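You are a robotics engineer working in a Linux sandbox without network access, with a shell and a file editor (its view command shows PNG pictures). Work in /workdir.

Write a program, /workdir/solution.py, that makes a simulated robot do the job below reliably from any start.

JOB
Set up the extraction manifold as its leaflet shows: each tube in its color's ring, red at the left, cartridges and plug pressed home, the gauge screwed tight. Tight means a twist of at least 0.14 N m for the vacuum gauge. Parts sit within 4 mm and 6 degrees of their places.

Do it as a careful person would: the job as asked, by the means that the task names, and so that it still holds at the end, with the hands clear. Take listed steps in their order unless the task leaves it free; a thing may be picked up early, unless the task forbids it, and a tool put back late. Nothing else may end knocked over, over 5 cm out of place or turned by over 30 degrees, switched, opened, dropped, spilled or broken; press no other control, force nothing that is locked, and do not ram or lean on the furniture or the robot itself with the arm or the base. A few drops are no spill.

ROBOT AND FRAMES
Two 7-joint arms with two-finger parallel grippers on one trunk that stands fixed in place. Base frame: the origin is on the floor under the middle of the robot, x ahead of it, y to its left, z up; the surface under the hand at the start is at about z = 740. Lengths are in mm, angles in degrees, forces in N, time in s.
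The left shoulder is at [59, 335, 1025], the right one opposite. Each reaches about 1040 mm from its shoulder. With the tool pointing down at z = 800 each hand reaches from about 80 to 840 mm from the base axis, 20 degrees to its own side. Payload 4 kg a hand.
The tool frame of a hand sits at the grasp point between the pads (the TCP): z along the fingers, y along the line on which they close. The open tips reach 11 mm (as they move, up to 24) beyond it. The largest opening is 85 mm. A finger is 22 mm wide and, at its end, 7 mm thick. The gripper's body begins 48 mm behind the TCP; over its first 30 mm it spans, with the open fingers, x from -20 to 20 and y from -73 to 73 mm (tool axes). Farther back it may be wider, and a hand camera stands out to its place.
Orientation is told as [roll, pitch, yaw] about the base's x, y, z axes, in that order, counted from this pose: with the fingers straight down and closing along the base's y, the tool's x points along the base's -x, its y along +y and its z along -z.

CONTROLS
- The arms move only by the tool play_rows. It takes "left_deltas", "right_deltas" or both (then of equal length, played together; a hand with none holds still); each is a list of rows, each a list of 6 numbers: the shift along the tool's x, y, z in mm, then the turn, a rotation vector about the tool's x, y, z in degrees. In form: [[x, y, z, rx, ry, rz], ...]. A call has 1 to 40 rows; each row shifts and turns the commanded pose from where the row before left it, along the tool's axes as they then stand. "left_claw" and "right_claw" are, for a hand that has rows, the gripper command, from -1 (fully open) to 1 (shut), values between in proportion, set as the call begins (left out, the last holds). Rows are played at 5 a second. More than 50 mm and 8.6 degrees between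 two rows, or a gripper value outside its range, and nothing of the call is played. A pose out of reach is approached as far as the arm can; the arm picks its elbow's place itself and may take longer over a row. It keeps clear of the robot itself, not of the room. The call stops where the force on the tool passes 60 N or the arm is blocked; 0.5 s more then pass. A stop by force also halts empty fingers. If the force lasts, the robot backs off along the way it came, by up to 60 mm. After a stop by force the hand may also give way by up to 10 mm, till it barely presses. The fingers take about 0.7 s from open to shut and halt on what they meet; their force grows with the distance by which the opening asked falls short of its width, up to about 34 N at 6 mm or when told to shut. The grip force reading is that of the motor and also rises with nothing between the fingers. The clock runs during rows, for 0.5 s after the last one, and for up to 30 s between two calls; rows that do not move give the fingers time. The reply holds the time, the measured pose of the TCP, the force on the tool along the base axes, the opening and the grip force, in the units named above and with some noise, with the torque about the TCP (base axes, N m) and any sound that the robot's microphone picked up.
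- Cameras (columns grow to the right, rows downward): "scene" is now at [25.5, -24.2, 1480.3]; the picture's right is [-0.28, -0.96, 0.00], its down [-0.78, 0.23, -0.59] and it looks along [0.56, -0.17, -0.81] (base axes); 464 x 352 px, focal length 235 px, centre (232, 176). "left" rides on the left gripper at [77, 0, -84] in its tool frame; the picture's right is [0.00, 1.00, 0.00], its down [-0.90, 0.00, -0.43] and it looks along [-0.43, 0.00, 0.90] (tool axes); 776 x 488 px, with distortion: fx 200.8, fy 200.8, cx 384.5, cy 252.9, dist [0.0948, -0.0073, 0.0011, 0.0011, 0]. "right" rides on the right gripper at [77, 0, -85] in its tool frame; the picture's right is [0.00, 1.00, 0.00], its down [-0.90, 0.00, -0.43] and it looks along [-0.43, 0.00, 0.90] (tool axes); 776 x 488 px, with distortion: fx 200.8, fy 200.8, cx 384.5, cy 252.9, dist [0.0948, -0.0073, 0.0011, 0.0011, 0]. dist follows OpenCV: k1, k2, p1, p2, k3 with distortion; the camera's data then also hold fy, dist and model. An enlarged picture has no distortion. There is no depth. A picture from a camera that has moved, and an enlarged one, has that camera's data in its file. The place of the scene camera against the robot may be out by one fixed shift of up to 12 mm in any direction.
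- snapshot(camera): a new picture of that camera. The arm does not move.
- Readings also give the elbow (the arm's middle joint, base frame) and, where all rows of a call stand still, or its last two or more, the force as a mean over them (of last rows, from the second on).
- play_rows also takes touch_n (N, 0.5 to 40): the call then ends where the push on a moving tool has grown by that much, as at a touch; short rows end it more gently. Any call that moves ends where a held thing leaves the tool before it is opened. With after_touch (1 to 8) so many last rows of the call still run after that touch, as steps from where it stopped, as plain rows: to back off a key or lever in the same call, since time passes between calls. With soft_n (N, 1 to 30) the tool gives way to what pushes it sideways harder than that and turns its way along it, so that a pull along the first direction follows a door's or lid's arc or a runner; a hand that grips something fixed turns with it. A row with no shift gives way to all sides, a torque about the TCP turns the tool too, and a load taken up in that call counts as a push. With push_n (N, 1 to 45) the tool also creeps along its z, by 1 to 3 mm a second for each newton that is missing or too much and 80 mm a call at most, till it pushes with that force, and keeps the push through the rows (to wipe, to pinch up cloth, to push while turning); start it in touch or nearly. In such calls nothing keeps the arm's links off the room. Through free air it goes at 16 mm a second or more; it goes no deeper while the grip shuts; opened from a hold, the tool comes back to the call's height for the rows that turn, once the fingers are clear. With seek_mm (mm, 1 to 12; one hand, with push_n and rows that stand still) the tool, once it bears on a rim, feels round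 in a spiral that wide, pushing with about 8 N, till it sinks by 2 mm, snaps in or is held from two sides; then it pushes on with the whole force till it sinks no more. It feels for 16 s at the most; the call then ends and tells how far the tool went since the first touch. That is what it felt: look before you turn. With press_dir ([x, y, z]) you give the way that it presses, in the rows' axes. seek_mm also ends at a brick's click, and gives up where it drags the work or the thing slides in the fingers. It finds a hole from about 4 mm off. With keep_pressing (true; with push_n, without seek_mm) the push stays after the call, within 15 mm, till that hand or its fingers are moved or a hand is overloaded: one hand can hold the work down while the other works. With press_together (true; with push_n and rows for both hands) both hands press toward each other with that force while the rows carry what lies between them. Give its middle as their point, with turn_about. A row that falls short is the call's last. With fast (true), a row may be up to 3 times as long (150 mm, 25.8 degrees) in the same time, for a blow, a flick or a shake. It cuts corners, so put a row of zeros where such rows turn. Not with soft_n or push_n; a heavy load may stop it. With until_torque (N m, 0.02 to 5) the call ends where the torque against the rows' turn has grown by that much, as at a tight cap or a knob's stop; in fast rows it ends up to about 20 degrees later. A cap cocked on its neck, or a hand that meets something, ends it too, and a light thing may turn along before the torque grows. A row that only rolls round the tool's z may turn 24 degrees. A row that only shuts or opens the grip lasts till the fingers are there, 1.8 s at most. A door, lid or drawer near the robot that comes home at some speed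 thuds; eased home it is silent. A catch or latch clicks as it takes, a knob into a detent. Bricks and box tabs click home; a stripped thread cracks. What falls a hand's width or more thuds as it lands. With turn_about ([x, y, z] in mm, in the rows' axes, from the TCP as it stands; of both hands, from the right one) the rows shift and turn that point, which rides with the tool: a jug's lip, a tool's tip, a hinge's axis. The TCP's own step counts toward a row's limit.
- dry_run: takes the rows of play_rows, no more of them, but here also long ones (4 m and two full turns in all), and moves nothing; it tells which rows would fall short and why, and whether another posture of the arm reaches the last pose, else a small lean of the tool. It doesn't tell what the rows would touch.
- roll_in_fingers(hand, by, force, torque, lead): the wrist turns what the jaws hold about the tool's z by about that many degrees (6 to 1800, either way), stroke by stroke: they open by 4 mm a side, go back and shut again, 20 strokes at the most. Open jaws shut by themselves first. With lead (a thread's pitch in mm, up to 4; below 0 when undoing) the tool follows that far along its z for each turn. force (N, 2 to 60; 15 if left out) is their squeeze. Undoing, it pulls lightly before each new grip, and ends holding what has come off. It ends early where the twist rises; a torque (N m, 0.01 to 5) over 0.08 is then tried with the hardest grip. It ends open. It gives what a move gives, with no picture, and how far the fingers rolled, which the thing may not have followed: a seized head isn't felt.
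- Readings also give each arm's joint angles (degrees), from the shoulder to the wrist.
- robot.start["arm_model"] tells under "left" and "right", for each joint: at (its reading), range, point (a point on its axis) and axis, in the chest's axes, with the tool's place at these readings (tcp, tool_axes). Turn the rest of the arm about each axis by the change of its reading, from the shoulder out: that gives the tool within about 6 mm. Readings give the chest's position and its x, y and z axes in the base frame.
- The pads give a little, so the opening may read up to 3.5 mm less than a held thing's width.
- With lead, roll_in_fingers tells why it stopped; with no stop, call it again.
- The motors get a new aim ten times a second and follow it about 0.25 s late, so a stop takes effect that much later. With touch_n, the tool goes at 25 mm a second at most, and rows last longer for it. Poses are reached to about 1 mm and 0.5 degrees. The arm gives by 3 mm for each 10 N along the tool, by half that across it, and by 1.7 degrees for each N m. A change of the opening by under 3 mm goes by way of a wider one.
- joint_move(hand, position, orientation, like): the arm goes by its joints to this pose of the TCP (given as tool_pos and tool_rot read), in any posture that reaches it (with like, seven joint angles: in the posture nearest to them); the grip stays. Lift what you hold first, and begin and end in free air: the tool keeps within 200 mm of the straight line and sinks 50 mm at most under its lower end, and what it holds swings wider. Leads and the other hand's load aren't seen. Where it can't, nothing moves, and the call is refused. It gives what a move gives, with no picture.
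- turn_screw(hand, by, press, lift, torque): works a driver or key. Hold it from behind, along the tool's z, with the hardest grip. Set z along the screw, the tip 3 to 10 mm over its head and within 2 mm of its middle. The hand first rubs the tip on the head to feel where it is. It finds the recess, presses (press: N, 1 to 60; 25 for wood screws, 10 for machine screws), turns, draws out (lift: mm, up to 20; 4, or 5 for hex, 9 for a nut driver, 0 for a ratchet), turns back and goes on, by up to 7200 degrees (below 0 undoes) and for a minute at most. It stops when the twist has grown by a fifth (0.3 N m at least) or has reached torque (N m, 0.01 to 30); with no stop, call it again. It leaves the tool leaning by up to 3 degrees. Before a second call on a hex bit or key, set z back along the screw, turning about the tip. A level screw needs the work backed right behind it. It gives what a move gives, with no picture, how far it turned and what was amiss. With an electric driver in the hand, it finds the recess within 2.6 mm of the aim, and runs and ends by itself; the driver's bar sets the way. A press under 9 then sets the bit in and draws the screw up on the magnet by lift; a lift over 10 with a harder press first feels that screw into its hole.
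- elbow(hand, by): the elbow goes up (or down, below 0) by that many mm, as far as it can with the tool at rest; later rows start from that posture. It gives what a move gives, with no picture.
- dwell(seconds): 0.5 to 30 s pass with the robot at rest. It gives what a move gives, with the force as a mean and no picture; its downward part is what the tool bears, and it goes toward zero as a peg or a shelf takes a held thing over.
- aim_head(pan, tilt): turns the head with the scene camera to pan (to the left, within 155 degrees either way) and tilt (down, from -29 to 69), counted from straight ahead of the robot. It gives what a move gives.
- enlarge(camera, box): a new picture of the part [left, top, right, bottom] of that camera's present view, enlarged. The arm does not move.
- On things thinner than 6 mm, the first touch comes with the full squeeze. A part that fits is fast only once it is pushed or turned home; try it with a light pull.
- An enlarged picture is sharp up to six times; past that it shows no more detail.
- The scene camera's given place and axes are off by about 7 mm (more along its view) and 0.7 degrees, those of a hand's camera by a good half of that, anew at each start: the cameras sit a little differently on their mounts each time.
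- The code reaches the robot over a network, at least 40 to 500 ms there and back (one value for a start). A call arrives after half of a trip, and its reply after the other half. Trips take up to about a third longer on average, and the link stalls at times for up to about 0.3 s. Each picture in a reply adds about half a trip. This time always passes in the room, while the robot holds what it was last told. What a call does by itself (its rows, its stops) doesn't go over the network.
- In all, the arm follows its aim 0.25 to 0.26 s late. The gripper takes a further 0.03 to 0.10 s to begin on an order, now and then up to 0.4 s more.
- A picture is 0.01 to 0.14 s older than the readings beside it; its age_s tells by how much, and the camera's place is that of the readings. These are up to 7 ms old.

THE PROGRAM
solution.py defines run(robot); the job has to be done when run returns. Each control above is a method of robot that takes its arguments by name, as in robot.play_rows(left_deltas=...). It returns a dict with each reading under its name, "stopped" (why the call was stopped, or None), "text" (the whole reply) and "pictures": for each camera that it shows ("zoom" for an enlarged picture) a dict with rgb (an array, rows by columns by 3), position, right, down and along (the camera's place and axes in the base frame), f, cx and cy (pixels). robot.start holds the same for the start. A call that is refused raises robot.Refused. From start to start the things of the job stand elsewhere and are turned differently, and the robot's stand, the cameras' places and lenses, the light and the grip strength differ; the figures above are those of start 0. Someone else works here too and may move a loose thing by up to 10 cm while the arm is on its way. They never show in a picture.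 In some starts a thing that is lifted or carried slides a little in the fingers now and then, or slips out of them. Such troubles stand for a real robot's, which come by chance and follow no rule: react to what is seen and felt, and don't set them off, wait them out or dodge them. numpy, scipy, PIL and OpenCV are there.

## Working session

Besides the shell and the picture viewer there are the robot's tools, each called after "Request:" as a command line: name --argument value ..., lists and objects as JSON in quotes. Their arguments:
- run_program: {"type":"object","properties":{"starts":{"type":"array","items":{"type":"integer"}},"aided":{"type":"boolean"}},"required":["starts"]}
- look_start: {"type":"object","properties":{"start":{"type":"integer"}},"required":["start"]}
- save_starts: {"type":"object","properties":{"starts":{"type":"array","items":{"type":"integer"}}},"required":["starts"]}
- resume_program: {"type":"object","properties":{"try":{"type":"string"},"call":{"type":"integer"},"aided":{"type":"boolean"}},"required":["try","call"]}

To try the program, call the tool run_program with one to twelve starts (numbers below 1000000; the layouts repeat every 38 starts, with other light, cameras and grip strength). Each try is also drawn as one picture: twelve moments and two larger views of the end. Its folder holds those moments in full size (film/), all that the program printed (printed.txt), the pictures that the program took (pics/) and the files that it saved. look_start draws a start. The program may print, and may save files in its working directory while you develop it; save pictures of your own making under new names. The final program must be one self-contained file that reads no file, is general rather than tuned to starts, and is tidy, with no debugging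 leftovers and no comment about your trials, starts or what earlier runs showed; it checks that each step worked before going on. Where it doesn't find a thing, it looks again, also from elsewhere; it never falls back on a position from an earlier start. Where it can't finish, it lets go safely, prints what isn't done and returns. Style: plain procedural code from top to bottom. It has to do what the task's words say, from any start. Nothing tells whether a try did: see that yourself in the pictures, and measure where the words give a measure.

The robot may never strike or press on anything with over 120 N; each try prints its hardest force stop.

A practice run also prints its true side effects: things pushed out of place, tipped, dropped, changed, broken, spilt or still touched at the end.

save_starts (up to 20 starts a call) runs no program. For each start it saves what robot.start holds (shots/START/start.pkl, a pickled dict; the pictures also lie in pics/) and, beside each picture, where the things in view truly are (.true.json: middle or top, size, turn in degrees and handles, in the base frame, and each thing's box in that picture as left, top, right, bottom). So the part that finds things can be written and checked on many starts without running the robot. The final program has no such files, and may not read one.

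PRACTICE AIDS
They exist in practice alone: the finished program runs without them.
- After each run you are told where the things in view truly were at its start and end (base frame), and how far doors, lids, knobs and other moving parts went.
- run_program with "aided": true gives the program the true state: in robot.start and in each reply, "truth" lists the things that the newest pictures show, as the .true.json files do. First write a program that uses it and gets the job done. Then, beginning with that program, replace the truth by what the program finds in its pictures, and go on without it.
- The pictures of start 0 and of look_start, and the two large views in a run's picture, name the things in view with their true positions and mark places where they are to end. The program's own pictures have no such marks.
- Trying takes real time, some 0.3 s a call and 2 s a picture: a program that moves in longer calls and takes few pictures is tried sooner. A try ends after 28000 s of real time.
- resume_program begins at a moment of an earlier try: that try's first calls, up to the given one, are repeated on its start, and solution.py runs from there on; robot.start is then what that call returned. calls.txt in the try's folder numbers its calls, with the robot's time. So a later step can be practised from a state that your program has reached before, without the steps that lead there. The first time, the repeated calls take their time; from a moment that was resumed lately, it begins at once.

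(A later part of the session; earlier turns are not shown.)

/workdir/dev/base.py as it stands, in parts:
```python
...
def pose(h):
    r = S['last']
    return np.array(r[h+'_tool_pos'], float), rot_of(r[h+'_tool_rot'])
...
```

View /workdir/pics/a.png

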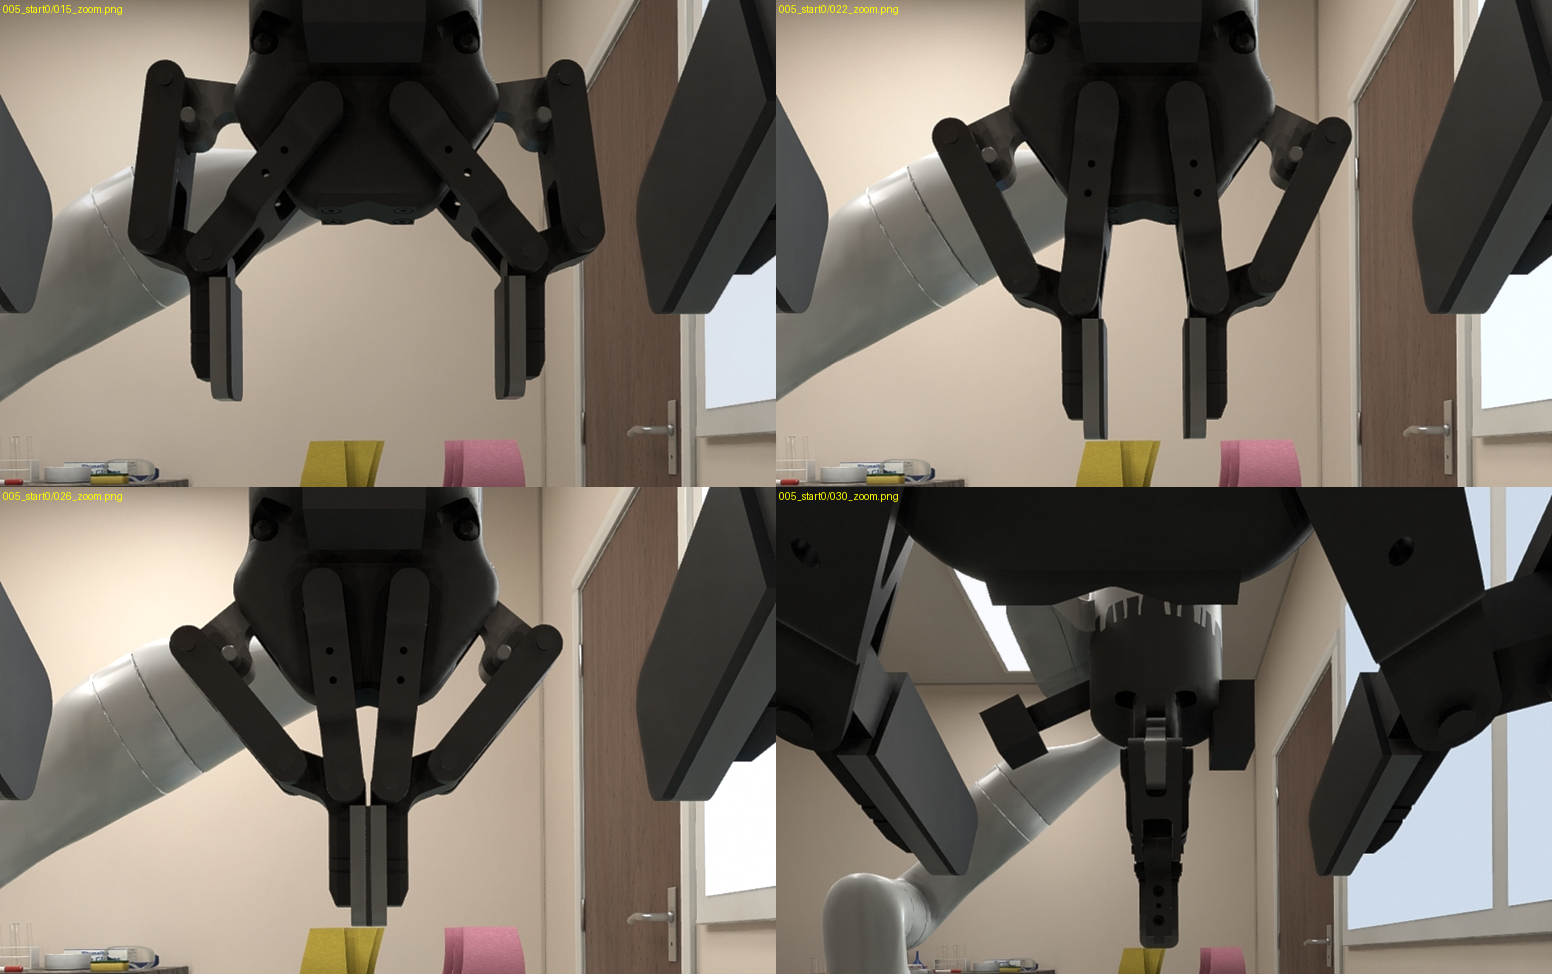

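View /workdir/pics/b.png

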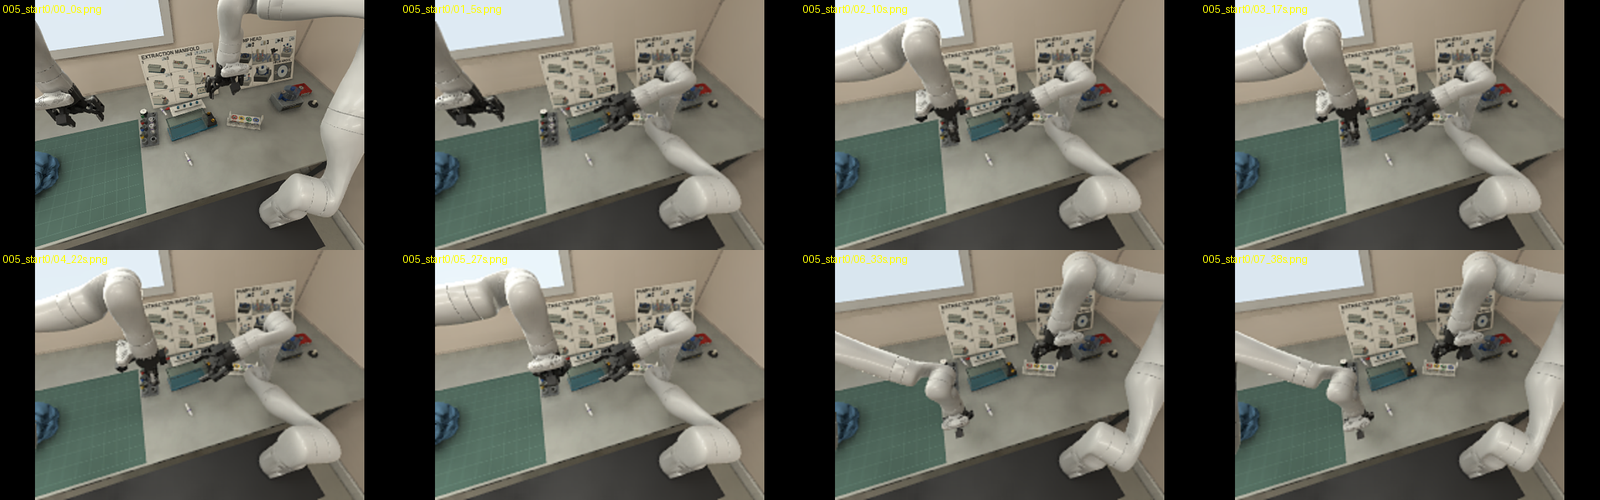

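```bash
cd /workdir
cat > dev/vis0.py <<'EOF'
import numpy as np, cv2, json
from PIL import Image
from scipy.spatial.transform import Rotation as Rot
from scipy.optimize import least_squares
def load(path, cam):
    d=json.load(open(path+'.json')); rgb=np.array(Image.open(path+'.png').convert('RGB'))
    R=np.array([d['right'],d['down'],d['along']]); u,_,vt=np.linalg.svd(R); R=u@vt
    return dict(rgb=rgb,R=R,p=np.array(d['position']),f=d['f'],c=np.array([d['cx'],d['cy']])-0.5,cam=cam,maps={},name=path)
def campose(v,m):
    return Rot.from_rotvec(np.radians(m[3:6])).as_matrix()@v['R'], v['p']+v['R'].T@m[:3]
def project(v,m,P):
    R,p=campose(v,m); q=(P-p)@R.T
    return q[...,:2]/q[...,2:]*v['f']*(1+(m[6] if len(m)>6 else 0))+v['c']
def ray(v,m,uv):
    R,p=campose(v,m); d=np.r_[(np.array(uv)-v['c'])/v['f'],1]@R
    return p,d/np.linalg.norm(d)
HUES=dict(red=(190,50,45),yellow=(200,170,50),green=(50,130,70),blue=(50,80,160),teal=(40,100,125),purple=(110,70,150),brass=(190,145,50))
def opp(x): return np.stack([x[...,0]-x[...,1],(x[...,0]+x[...,1]-2*x[...,2])/3**.5],-1)
def fmap(v,k):
    if k not in v['maps']:
        x=v['rgb'].astype(np.float32)*np.array([1,1,1.07],np.float32)
        if k in('light','dark'):
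            m=np.log(x.mean(2)+20)*(1 if k=='light' else -1)
        else:
            u=opp(np.array(HUES[k],float)); u/=np.linalg.norm(u); c=opp(x)
            m=np.maximum(c@u-np.abs(c@np.array([-u[1],u[0]])),0)/100
        v['maps'][k]=cv2.GaussianBlur(m.astype(np.float32),(0,0),0.8)
    return v['maps'][k]
def line(a,b,out,k,n=10):
    a,b=np.array(a,float),np.array(b,float); t=np.linspace(.08,.92,n)[:,None]
    return a+t*(b-a),np.tile((b-a)/np.linalg.norm(b-a),(n,1)),np.tile(np.array(out,float),(n,1)),k
def arc(c,r,k,sign=1,a0=0,a1=2*np.pi,n=24):
    a=a0+(np.arange(n)+.5)/n*(a1-a0); o=np.stack([np.cos(a),np.sin(a),0*a],1)
    return np.array(c,float)+r*o,np.stack([-np.sin(a),np.cos(a),0*a],1),sign*o,k
def rect(cx,lx,ly,z,k,sign=1,n=10):
    x0,x1,y0,y1=cx-lx/2,cx+lx/2,-ly/2,ly/2
    return [line((x0,y0,z),(x1,y0,z),(0,-sign,0),k,2*n),line((x0,y1,z),(x1,y1,z),(0,sign,0),k,2*n),line((x0,y0,z),(x0,y1,z),(-sign,0,0),k,n),line((x1,y0,z),(x1,y1,z),(sign,0,0),k,n)]
def cyl(xy,r,z0,z1,eye,k,band=False):
    d=eye[:2]-xy; a=np.arctan2(d[1],d[0]); h=np.arccos(min(1,r/np.linalg.norm(d)))
    out=[]
    for s in(-1,1):
        o=np.array([np.cos(a+s*h),np.sin(a+s*h),0]); p=np.r_[xy,0]+r*o
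        out.append(line(p+[0,0,z0],p+[0,0,z1],o,k,6))
    for z,s in((z0,-1),(z1,1)):
        far=(eye[2]-z)*s>0 and not band
        X,T,O,_=arc((*xy,z),r,k,1,*( (a+h,a+2*np.pi-h) if far else (a-h*.9,a+h*.9)),n=10)
        out.append((X,T,O if far else np.tile([0,0,s],(10,1)),k))
    return out
def find_edges(v,m,X,T,O,k,L):
    uv=project(v,m,X); t=project(v,m,X+T*.1)-uv; o=project(v,m,X+O*.1)-uv
    n=np.stack([t[:,1],-t[:,0]],1); n/=np.linalg.norm(n,axis=1)[:,None]+1e-9; n*=np.sign((n*o).sum(1))[:,None]
    s=np.arange(-L-2,L+2.01,.5); P=(uv[:,None]+s[None,:,None]*n[:,None]).astype(np.float32)
    pr=cv2.remap(fmap(v,k),P[...,0],P[...,1],cv2.INTER_LINEAR,borderMode=cv2.BORDER_REPLICATE)
    g=pr[:,:-4]-pr[:,4:]; s=s[2:-2]
    i=np.argmax((g*np.exp(-.5*(s/L)**2))[:,1:-1],1)+1; r=np.arange(len(i))
    a,b,c=g[r,i-1],g[r,i],g[r,i+1]; off=np.clip(.5*(a-c)/np.minimum(a-2*b+c,-1e-6),-1,1)*.5
    H,W=v['rgb'].shape[:2]; ok=(uv[:,0]>3)&(uv[:,0]<W-4)&(uv[:,1]>3)&(uv[:,1]<H-4)
    return uv+(s[i]+off)[:,None]*n,n,np.clip(b/.15,0,1)*ok
def world(pose,prims):
    R=Rot.from_rotvec(np.radians(pose[3:6])).as_matrix()
    return [(X@R.T+pose[:3],T@R.T,O@R.T,k) for X,T,O,k in prims]
def bundle(par,free,items,Ls=(10,6,4,3,2),verbose=True):
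    """par: dict of arrays; free: {name: indices}; items: (view, posekey, modelfn(par, eye))"""
    def unpack(x):
        p={k:np.array(a,float) for k,a in par.items()}; i=0
        for k,ix in free.items(): p[k][ix]=x[i:i+len(ix)]; i+=len(ix)
        return p
    def prims(p,v,key,fn):
        R=Rot.from_rotvec(np.radians(p[key][3:6])).as_matrix(); eye=R.T@(campose(v,p[v['cam']])[1]-p[key][:3])
        return world(p[key],fn(p,eye))
    x=np.concatenate([np.array(par[k],float)[ix] for k,ix in free.items()])
    for L in Ls:
        p=unpack(x); E=[[np.concatenate(a) for a in zip(*[find_edges(v,p[v['cam']],*pr,L) for pr in prims(p,v,key,fn)])] for v,key,fn in items]
        def res(x):
            p=unpack(x)
            return np.concatenate([((project(v,p[v['cam']],np.concatenate([q[0] for q in prims(p,v,key,fn)]))-e[0])*e[1]).sum(1)*e[2] for (v,key,fn),e in zip(items,E)])
        r=least_squares(res,x,loss='cauchy',f_scale=L/6,max_nfev=12); x=r.x
    p=unpack(x); w=np.concatenate([e[2] for e in E])
    if verbose:
        print('median res',np.median(np.abs(r.fun[w>.5])),'n',(w>.5).sum(),len(w))
        for k in free: print(k,np.round(p[k],3))
    return p,[(v,prims(p,v,key,fn)) for v,key,fn in items]
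def draw(p,drawn,out,cols=2,scale=1):
    ims={}
    for v,prs in drawn:
        im=ims.setdefault(v['name'],cv2.resize(v['rgb'],None,fx=scale,fy=scale,interpolation=cv2.INTER_CUBIC))
        for X,T,O,k in prs:
            for u in project(v,p[v['cam']],X): 
                if np.abs(u).max()<5000: cv2.circle(im,tuple(np.round(((u+.5)*scale-.5)*16).astype(int)),18,(255,0,255),-1,cv2.LINE_AA,4)
    ims=[np.pad(i[::-1,::-1],((0,488*scale-i.shape[0]),(0,776*scale-i.shape[1]),(0,0))) for i in ims.values()]
    while len(ims)%cols: ims.append(ims[0]*0)
    Image.fromarray(np.vstack([np.hstack(ims[i:i+cols]) for i in range(0,len(ims),cols)])).save(out)
def tri(obs,m):
    A=np.zeros((3,3));b=np.zeros(3)
    for v,uv in obs:
        p,d=ray(v,m,uv); M=np.eye(3)-np.outer(d,d); A+=M; b+=M@p
    return np.linalg.solve(A,b)
EOF
cat > dev/meas1.py <<'EOF'
import sys; sys.path.insert(0,'dev')
from vis0 import *
np.set_printoptions(suppress=True,precision=2,linewidth=160)
P='runs/004_start0/pics/'
V={n:load(P+n+'_zoom','right') for n in ['003','006','010','014','019','022','026','030','035','038','042','046']}
def px(n,x,y,ox,oy): 
    h,w=V[n]['rgb'].shape[:2]; return (V[n],(w-1-(x-ox),h-1-(y-oy)))
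m=np.zeros(6)
for name,o in dict(red=[px('003',238,139,0,0),px('006',1006,181,776,0),px('010',303,626,0,487),px('014',971,809,776,487)],
  blue=[px('003',513,278,0,0),px('006',1306,280,776,0),px('014',1230,634,776,487)],
  brassF=[px('019',576,220,0,0),px('022',1362,254,776,0),px('026',468,928,0,487)],
  brassR=[px('019',553,128,0,0),px('022',1322,203,776,0),px('026',581,867,0,487)],
  port0=[px('035',226,206,0,0),px('042',345,593,0,487),px('046',1063,793,776,487)],
  port3=[px('035',517,180,0,0),px('042',475,790,0,487),px('046',1155,582,776,487)]).items():
    print(name,tri(o,m))
EOF
python3 dev/meas1.py
```

```text
red [ 526.96 -361.92  784.87]
blue [ 477.38 -465.26  785.44]
brassF [ 536.85 -244.49  786.38]
brassR [ 590.49 -239.2   785.11]
port0 [680.43 -83.32 791.52]
port3 [ 690.19 -198.23  790.56]
```

```bash
cd /workdir; cat > dev/meas2.py <<'EOF'
import sys; sys.path.insert(0,'dev')
from vis0 import *
import pickle
np.set_printoptions(suppress=True,precision=2,linewidth=160)
P='runs/004_start0/pics/'
V={n:load(P+n+'_zoom','right') for n in ['003','006','010','014','019','022','026','030','035','038','042','046']}
def rack(p,eye):
    pitch,z,ro,ri=p['rd']; out=[]
    for i,k in enumerate(['red','yellow','green','blue']):
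        out+=[arc(((i-1.5)*pitch,0,z),ro,k),arc(((i-1.5)*pitch,0,z),ri,k,-1)]
    return out
def lid(p,eye):
    pitch,z0,z1,r=p['ld']; out=[]
    for i in range(4): out+=cyl(np.array([(i-1.5)*pitch,0]),r,z0,z1,eye,'teal')
    return out
def tank(p,eye):
    x,y,z,r,ri,r2=p['td']; out=[]
    for s,rr in((-1,r),(1,r2)):
        d=eye[:2]-[x,s*y]; a=np.arctan2(d[1],d[0])
        out+=[arc((x,s*y,z),rr,'brass',1,a+1.5,a+2*np.pi-1.5)]
    return out
def rim(p,eye):
    lx,ly,w,z=p['tr']
    return rect(0,lx,ly,z,'dark')+rect(0,lx-2*w,ly-2*w,z,'dark',-1)
par=dict(right=np.zeros(7),rack=[501,-419,740,0,0,-116],rd=[38,49,15.5,10],lid=[685,-145,740,0,0,-85],ld=[38,44,54,7.5],tank=[550,-111,740,0,0,-84],td=[125,26,48,8,5,8],tr=[200,74,4,97])
par['right'][:3]=[4.5,0,0]
items=[(V[n],'rack',rack) for n in['003','006','010','014']]
p,dr=bundle(par,dict(right=[0,1,2,3,4,5],rack=[0,1,5],rd=[0,1,2,3]),items,(25,16,10,6,4,3,2))
items+=[(V[n],'lid',lid) for n in['035','042','046']]
p,dr=bundle(p,dict(lid=[0,1,5],ld=[0,1,2,3]),items[4:],(12,6,4,3,2))
p,dr=bundle(p,dict(right=[0,1,2,3,4,5],rack=[0,1,5],rd=[0,1,2,3],lid=[0,1,5],ld=[0,1,2,3]),items,(4,3,2))
def px(n,x,y,ox,oy): 
    h,w=V[n]['rgb'].shape[:2]; return (V[n],(w-1-(x-ox),h-1-(y-oy)))
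m=p['right']
for name,o in dict(
  brassF=[px('019',576,220,0,0),px('022',1362,254,776,0),px('026',468,928,0,487)],
  brassR=[px('019',553,128,0,0),px('022',1322,203,776,0),px('026',581,867,0,487)],
  rimFL=[px('019',89,293,0,0),px('030',894,871,776,487)],
  rimBR=[px('019',512,90,0,0),px('022',1269,127,776,0),px('026',559,715,0,487)],
  ).items():
    print(name,tri(o,m))
pickle.dump(p,open('dev/p2.pkl','wb'))
p2,dr=bundle(p,dict(right=[0,1,2,3,4,5,6],rack=[0,1,5],rd=[0,1,2,3],lid=[0,1,5],ld=[0,1,2,3]),items,(3,2))
EOF
python3 dev/meas2.py
```

```text
median res 0.12961586819401832 n 754 768
right [-7.16 -0.74  3.59  0.03 -0.19 -0.1   0.  ]
rack [ 501.38 -419.3   740.      0.      0.   -116.28]
rd [37.89 45.34 15.75 10.57]
median res 0.28746587844724764 n 381 384
lid [ 685.32 -145.72  740.      0.      0.    -85.36]
ld [38.   41.67 52.55  7.15]
median res 0.1510461467155329 n 1135 1152
right [-7.3  -0.69  4.19  0.01 -0.25 -0.05  0.  ]
rack [ 501.42 -419.26  740.      0.      0.   -116.2 ]
rd [37.8  45.42 15.71 10.55]
lid [ 685.34 -145.69  740.      0.      0.    -85.29]
ld [37.89 41.74 52.6   7.13]
brassF [ 539.05 -247.74  788.26]
brassR [ 591.18 -242.52  787.4 ]
rimFL [527.   -11.51 862.17]
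rimBR [ 596.03 -207.88  835.6 ]
median res 0.1491437061283786 n 1135 1152
right [-7.34 -0.59  3.96 -0.02 -0.26 -0.05  0.  ]
rack [ 501.42 -419.26  740.      0.      0.   -116.19]
rd [37.79 45.42 15.71 10.54]
lid [ 685.35 -145.69  740.      0.      0.    -85.28]
ld [37.88 41.75 52.59  7.13]
```

```bash
cd /workdir; cat > dev/meas3.py <<'EOF'
import sys; sys.path.insert(0,'dev')
from vis0 import *
import pickle
np.set_printoptions(suppress=True,precision=2,linewidth=160)
src=open('dev/meas2.py').read(); exec(src[src.index("P='runs"):src.index("par=dict")])
p=pickle.load(open('dev/p2.pkl','rb')); p['rd'][0]=38; p['ld'][0]=38
items=[(V[n],'rack',rack) for n in['003','006','010','014']]+[(V[n],'lid',lid) for n in['035','042','046']]
p,dr=bundle(p,dict(right=[0,1,2,3,4,5],rack=[0,1,5],rd=[1,2,3],lid=[0,1,5],ld=[1,2,3]),items,(4,3,2))
p['tank']=np.array([550,-111,740,0,0,-84.]); p['td']=np.array([135,26,47.5,8.5,5,8.5]); 
def base(p,eye):
    cx,lx,ly,z=p['tb']; r=rect(cx,lx,ly,z,'teal'); r0=rect(cx,lx,ly,0.5,'teal')
    vis=[eye[1]<-ly/2,eye[1]>ly/2,eye[0]<cx-lx/2,eye[0]>cx+lx/2]
    return [b if s else a for a,b,s in zip(r,r0,vis)]
p['tb']=np.array([24,256,86,8.])
it=[(V[n],'tank',rim) for n in['019','022','026','030']]
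p,dr=bundle(p,dict(tank=[0,1,5],tr=[0,1,2,3]),it,(14,8,6,4,3,2))
it2=[(V[n],'tank',tank) for n in['019','022','026']]
p,dr2=bundle(p,dict(td=[0,1,2,3,5]),it2,(14,8,6,4,3,2))
it3=[(V[n],'tank',base) for n in['019','022','026','030']]
p,dr3=bundle(p,dict(tb=[0,1,2]),it3,(10,6,4,3,2))
draw(p,dr+dr2+dr3,'pics/a.png')
pickle.dump(p,open('dev/p3.pkl','wb'))
EOF
python3 dev/meas3.py
```

```text
median res 0.1630439897616251 n 1134 1152
right [-7.46 -0.21  2.87 -0.02 -0.28 -0.03  0.  ]
rack [ 501.42 -419.29  740.      0.      0.   -116.17]
rd [38.   45.42 15.79 10.6 ]
lid [ 685.33 -145.7   740.      0.      0.    -85.26]
ld [38.   41.84 52.74  7.16]
median res 0.34417547459927667 n 450 480
tank [ 550.27 -112.4   740.      0.      0.    -83.67]
tr [198.46  72.4    4.17  95.56]
median res 0.20712051405880397 n 144 144
td [134.07  25.91  48.72   8.83   5.     8.9 ]
median res 1.0974670438976522 n 140 240
tb [ 24.55 261.95  85.03   8.  ]
```

View /workdir/pics/a.png

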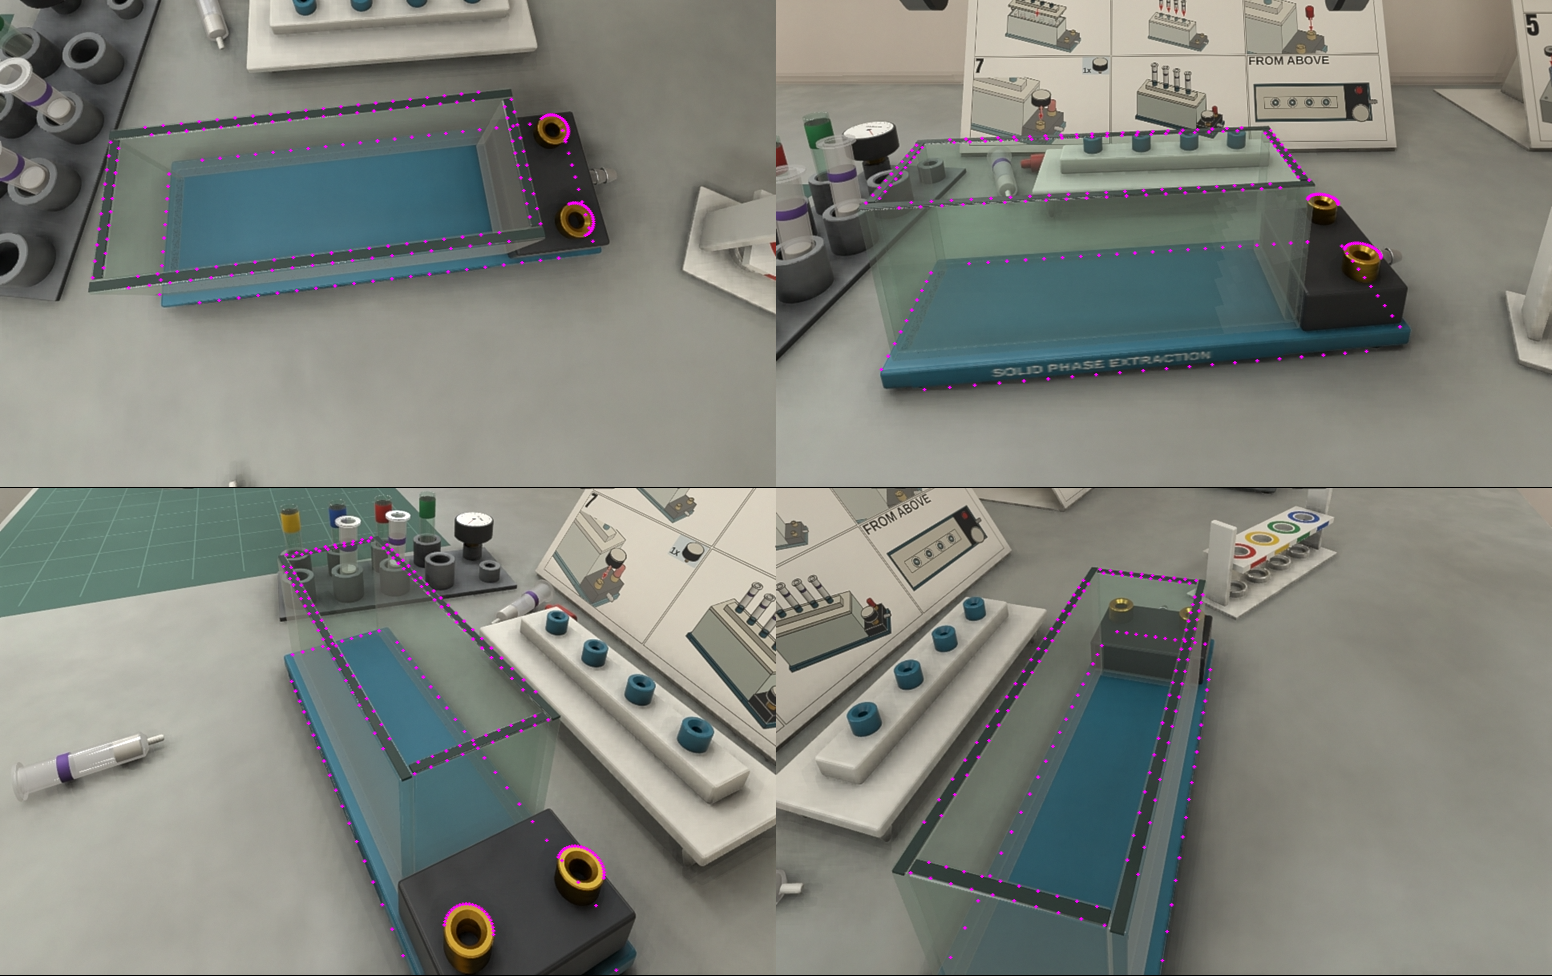

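```bash
cd /workdir; cat > dev/meas4.py <<'EOF'
import sys; sys.path.insert(0,'dev')
from vis0 import *
import pickle
np.set_printoptions(suppress=True,precision=1,linewidth=160)
src=open('dev/meas2.py').read(); exec(src[src.index("P='runs"):src.index("par=dict")])
p=pickle.load(open('dev/p3.pkl','rb'))
def px(n,x,y,ox,oy): 
    h,w=V[n]['rgb'].shape[:2]; return (V[n],(w-1-(x-ox),h-1-(y-oy)))
def loc(key,X): return Rot.from_rotvec(np.radians(p[key][3:])).as_matrix().T@(X-p[key][:3])
m=p['right']
def T(key,name,*o): print(key,name,loc(key,tri(o,m)))
T('rack','plate FL',px('003',157,162,0,0),px('006',918,197,776,0),px('014',945,910,776,487))
T('rack','plate BL',px('003',219,67,0,0),px('006',993,137,776,0),px('010',343,577,0,487))
T('rack','base FL',px('003',155,187,0,0),px('006',899,289,776,0),px('010',211,678,0,487))
T('rack','postL top front outer',px('003',133,104,0,0),px('006',914,98,776,0),px('010',245,507,0,487))
T('rack','postL top back inner',px('003',181,56,0,0),px('006',966,76,776,0),px('010',312,500,0,487))
T('rack','postR top back outer',px('003',627,272,0,0),px('006',1421,197,776,0),px('014',1264,518,776,487))
T('lid','plate FL',px('035',131,320,0,0),px('042',244,609,0,487),px('038',845,337,776,0))
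T('lid','plate BL',px('035',146,141,0,0),px('046',893,945,776,487))
T('lid','plate BR',px('035',589,107,0,0),px('042',652,913,0,487),px('046',1106,568,776,487))
T('lid','bar FR',px('035',577,214,0,0),px('042',472,898,0,487),px('046',1193,578,776,487))
T('lid','bar BL',px('035',172,186,0,0),px('046',996,878,776,487))
T('tank','block FR',px('019',609,242,0,0),px('022',1407,283,776,0))
T('tank','block BR',px('019',574,112,0,0),px('026',635,911,0,487))
T('tank','block FL',px('022',1308,289,776,0),px('026',399,882,0,487))
T('tank','barb',px('019',616,175,0,0),px('022',1402,254,776,0))
T('tank','base FL',px('019',162,303,0,0),px('022',881,374,776,0),px('026',285,656,0,487))
print('leaflet BL', tri([px('022',961,155,776,0),px('026',535,575,0,487),px('042',402,522,0,487)],m))
def onz(o,z):
    c,d=ray(o[0],m,o[1]); return c+d*(z-c[2])/d[2]
print('leaflet BR', onz(px('022',1396,148,776,0),741), 'BL',onz(px('022',961,155,776,0),741),'pump BL',onz(px('006',1274,16,776,0),741))
print('leaf "7"', tri([px('022',980,68,776,0),px('026',594,499,0,487),px('038',786,33,776,0)],m))
print('leaf F of FROM', tri([px('022',1251,60,776,0),px('030',894,535,776,487),px('038',1322,26,776,0)],m))
v=load('runs/003_start0/pics/002_scene','scene')
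for uv in((146,71),(254,61),(170,153),(259,136),(268,56),(367,43),(362,107)):
    c,d=ray(v,np.zeros(6),uv); print(uv,c+d*((1004 if uv[1]<80 else 741)-c[2])/d[2])
# left camera
VL={n:load(P+n+'_zoom','left') for n in ['052','054','055','059','061','062','066','068','069','073','075','076']}
V.update(VL)
def tubes(p,eye):
    z0,z1,r=p['ud']; out=[]
    for i,k in enumerate(['yellow','blue','red','green']): out+=cyl(p['ux'][2*i:2*i+2],r,z0,z1,eye,k,True)
    return out
def dial(p,eye): return [arc((0,0,p['gd'][0]),p['gd'][1],'light')]
p['left']=np.zeros(7); p['o']=np.array([0,0,740,0,0,0.]); p['ud']=np.array([56,72,8.2]); p['ux']=np.array([525,119,569,115,613,111,656,107.]); p['g']=np.array([706,103,740,0,0,0.]); p['gd']=np.array([48,18.])
it=[(V[n],'o',tubes) for n in['059','066','073']]+[(V[n],'g',dial) for n in['052','055','066','069','073','076']]
p,dr=bundle(p,dict(left=[0,1,2,3,4,5],ud=[0,1,2],gd=[0,1]),it,(30,20,14,8,6))
p,dr=bundle(p,dict(left=[0,1,2,3,4,5],ud=[0,1,2],gd=[0,1],ux=list(range(8)),g=[0,1]),it,(6,4,3,2))
draw(p,dr[:3]+dr[5:],'pics/a.png',3)
pickle.dump(p,open('dev/p4.pkl','wb'))
m=p['left']; p['h']=np.array([614,87,740,0,0,-95.])
T('h','corner far right',px('052',469,53,0,0),px('073',1419,797,776,487),px('059',1248,206,776,0))
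T('h','cart socket3',px('052',429,157,0,0),px('066',328,708,0,487),px('073',1260,783,776,487))
T('h','plug socket',px('052',437,74,0,0),px('073',1353,764,776,487),px('055',1463,272,776,0))
T('h','tube socket red',px('052',325,235,0,0),px('066',374,808,0,487))
T('h','cart flange',px('052',428,352,0,0),px('066',517,663,0,487),px('073',1051,767,776,487),px('059',1211,256,776,0))
def dist(a,b,z): return np.linalg.norm(onz(a,z)-onz(b,z))
print('cart socket dia',dist(px('052',402,157,0,0),px('052',456,157,0,0),769),dist(px('052',412,157,0,0),px('052',447,157,0,0),769))
print('tube socket dia',dist(px('052',294,235,0,0),px('052',356,235,0,0),772))
print('plug socket dia',dist(px('055',1404,272,776,0),px('055',1522,272,776,0),758),dist(px('055',1434,272,776,0),px('055',1493,272,776,0),758))
a=onz(px('068',176,794,0,487),751)
for nm,x in dict(fl=200,b0=317,b1=357,frit0=506,frit1=603,cone0=612,cone1=628,tip=687).items(): print(nm, np.linalg.norm(onz(px('068',x,797,0,487),750-x/300)-a).round(1),end=', ')
print('barrel',dist(px('068',420,744,0,487),px('068',420,851,0,487),749))
print('plug head dia',dist(px('054',470,112,0,0),px('054',484,206,0,0),748),'stem',dist(px('054',392,150,0,0),px('054',398,197,0,0),748),'head len',dist(px('054',420,167,0,0),px('054',545,150,0,0),748),'all',dist(px('054',367,176,0,0),px('054',545,150,0,0),748))
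print('gauge', tri([px('069',1145,636,776,487),px('055',1166,175,776,0),px('073',1279,654,776,487)],m))
EOF
python3 dev/meas4.py
```

```text
rack plate FL [-79.8 -21.7  44.7]
rack plate BL [-79.4  22.   44.8]
rack base FL [-91.5 -27.7   1.7]
rack postL top front outer [-85.2 -11.2  78.7]
rack postL top back inner [-80.4  11.3  78.6]
rack postR top back outer [85.5 10.9 79. ]
lid plate FL [-99.4 -36.2  25.7]
lid plate BL [-99.1  36.4  25.5]
lid plate BR [99.6 35.8 26.4]
lid bar FR [ 81.  -12.8  40.3]
lid bar BL [-81.5  11.7  40.3]
tank block FR [152.4 -39.1  38.9]
tank block BR [153.4  37.6  39.6]
tank block FL [102.  -38.7  38.4]
tank barb [173.4  -1.3  27. ]
tank base FL [-103.7  -41.1    9.9]
leaflet BL [753.7  49.1 739.6]
leaflet BR [ 773.  -372.3  741. ] BL [754.6  49.9 741. ] pump BL [ 769.1 -500.2  741. ]
leaf "7" [801.1  39.2 815.7]
leaf F of FROM [ 771.  -222.9  828.8]
(146, 71) [ 906.3   44.8 1004. ]
(254, 61) [ 859.1 -363.2 1004. ]
(170, 153) [724.9  36.5 741. ]
(259, 136) [ 712.9 -355.8  741. ]
(268, 56) [ 879.2 -429.5 1004. ]
(367, 43) [ 860.4 -873.5 1004. ]
(362, 107) [ 757.3 -914.5  741. ]
median res 0.6812217303448769 n 521 528
left [ 2.9 -3.5  1.7  0.7  0.1 -0.1  0. ]
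ud [56.8 74.5  8. ]
gd [48.7 18.2]
median res 0.20462870308439748 n 522 528
left [ 1.  -4.1 13.   0.1 -0.2 -0.1  0. ]
ud [56.4 73.5  7.7]
gd [47.9 17.3]
ux [528.9 116.2 571.  112.7 613.  109.1 655.  105.6]
g [702.7 101.4 740.    0.    0.    0. ]
h corner far right [ 43.  107.5   6.4]
h cart socket3 [22.1 39.2 31.6]
h plug socket [24.6 87.1 20.1]
h tube socket red [-22.3  -2.1  30.2]
h cart flange [ 23.5 -41.4  77.6]
cart socket dia 26.152049842280242 16.950354811502205
tube socket dia 27.975080794852772
plug socket dia 19.443814647553236 9.721898907890477
fl 3.9, b0 20.0, b1 25.8, frit0 47.2, frit1 61.3, cone0 62.6, cone1 64.9, tip 73.5, barrel 28.574604617281647
plug head dia 17.372388571509358 stem 8.623052312931021 head len 21.40025921694838 all 30.511401271531483
gauge [702.7 101.4 787.9]
```

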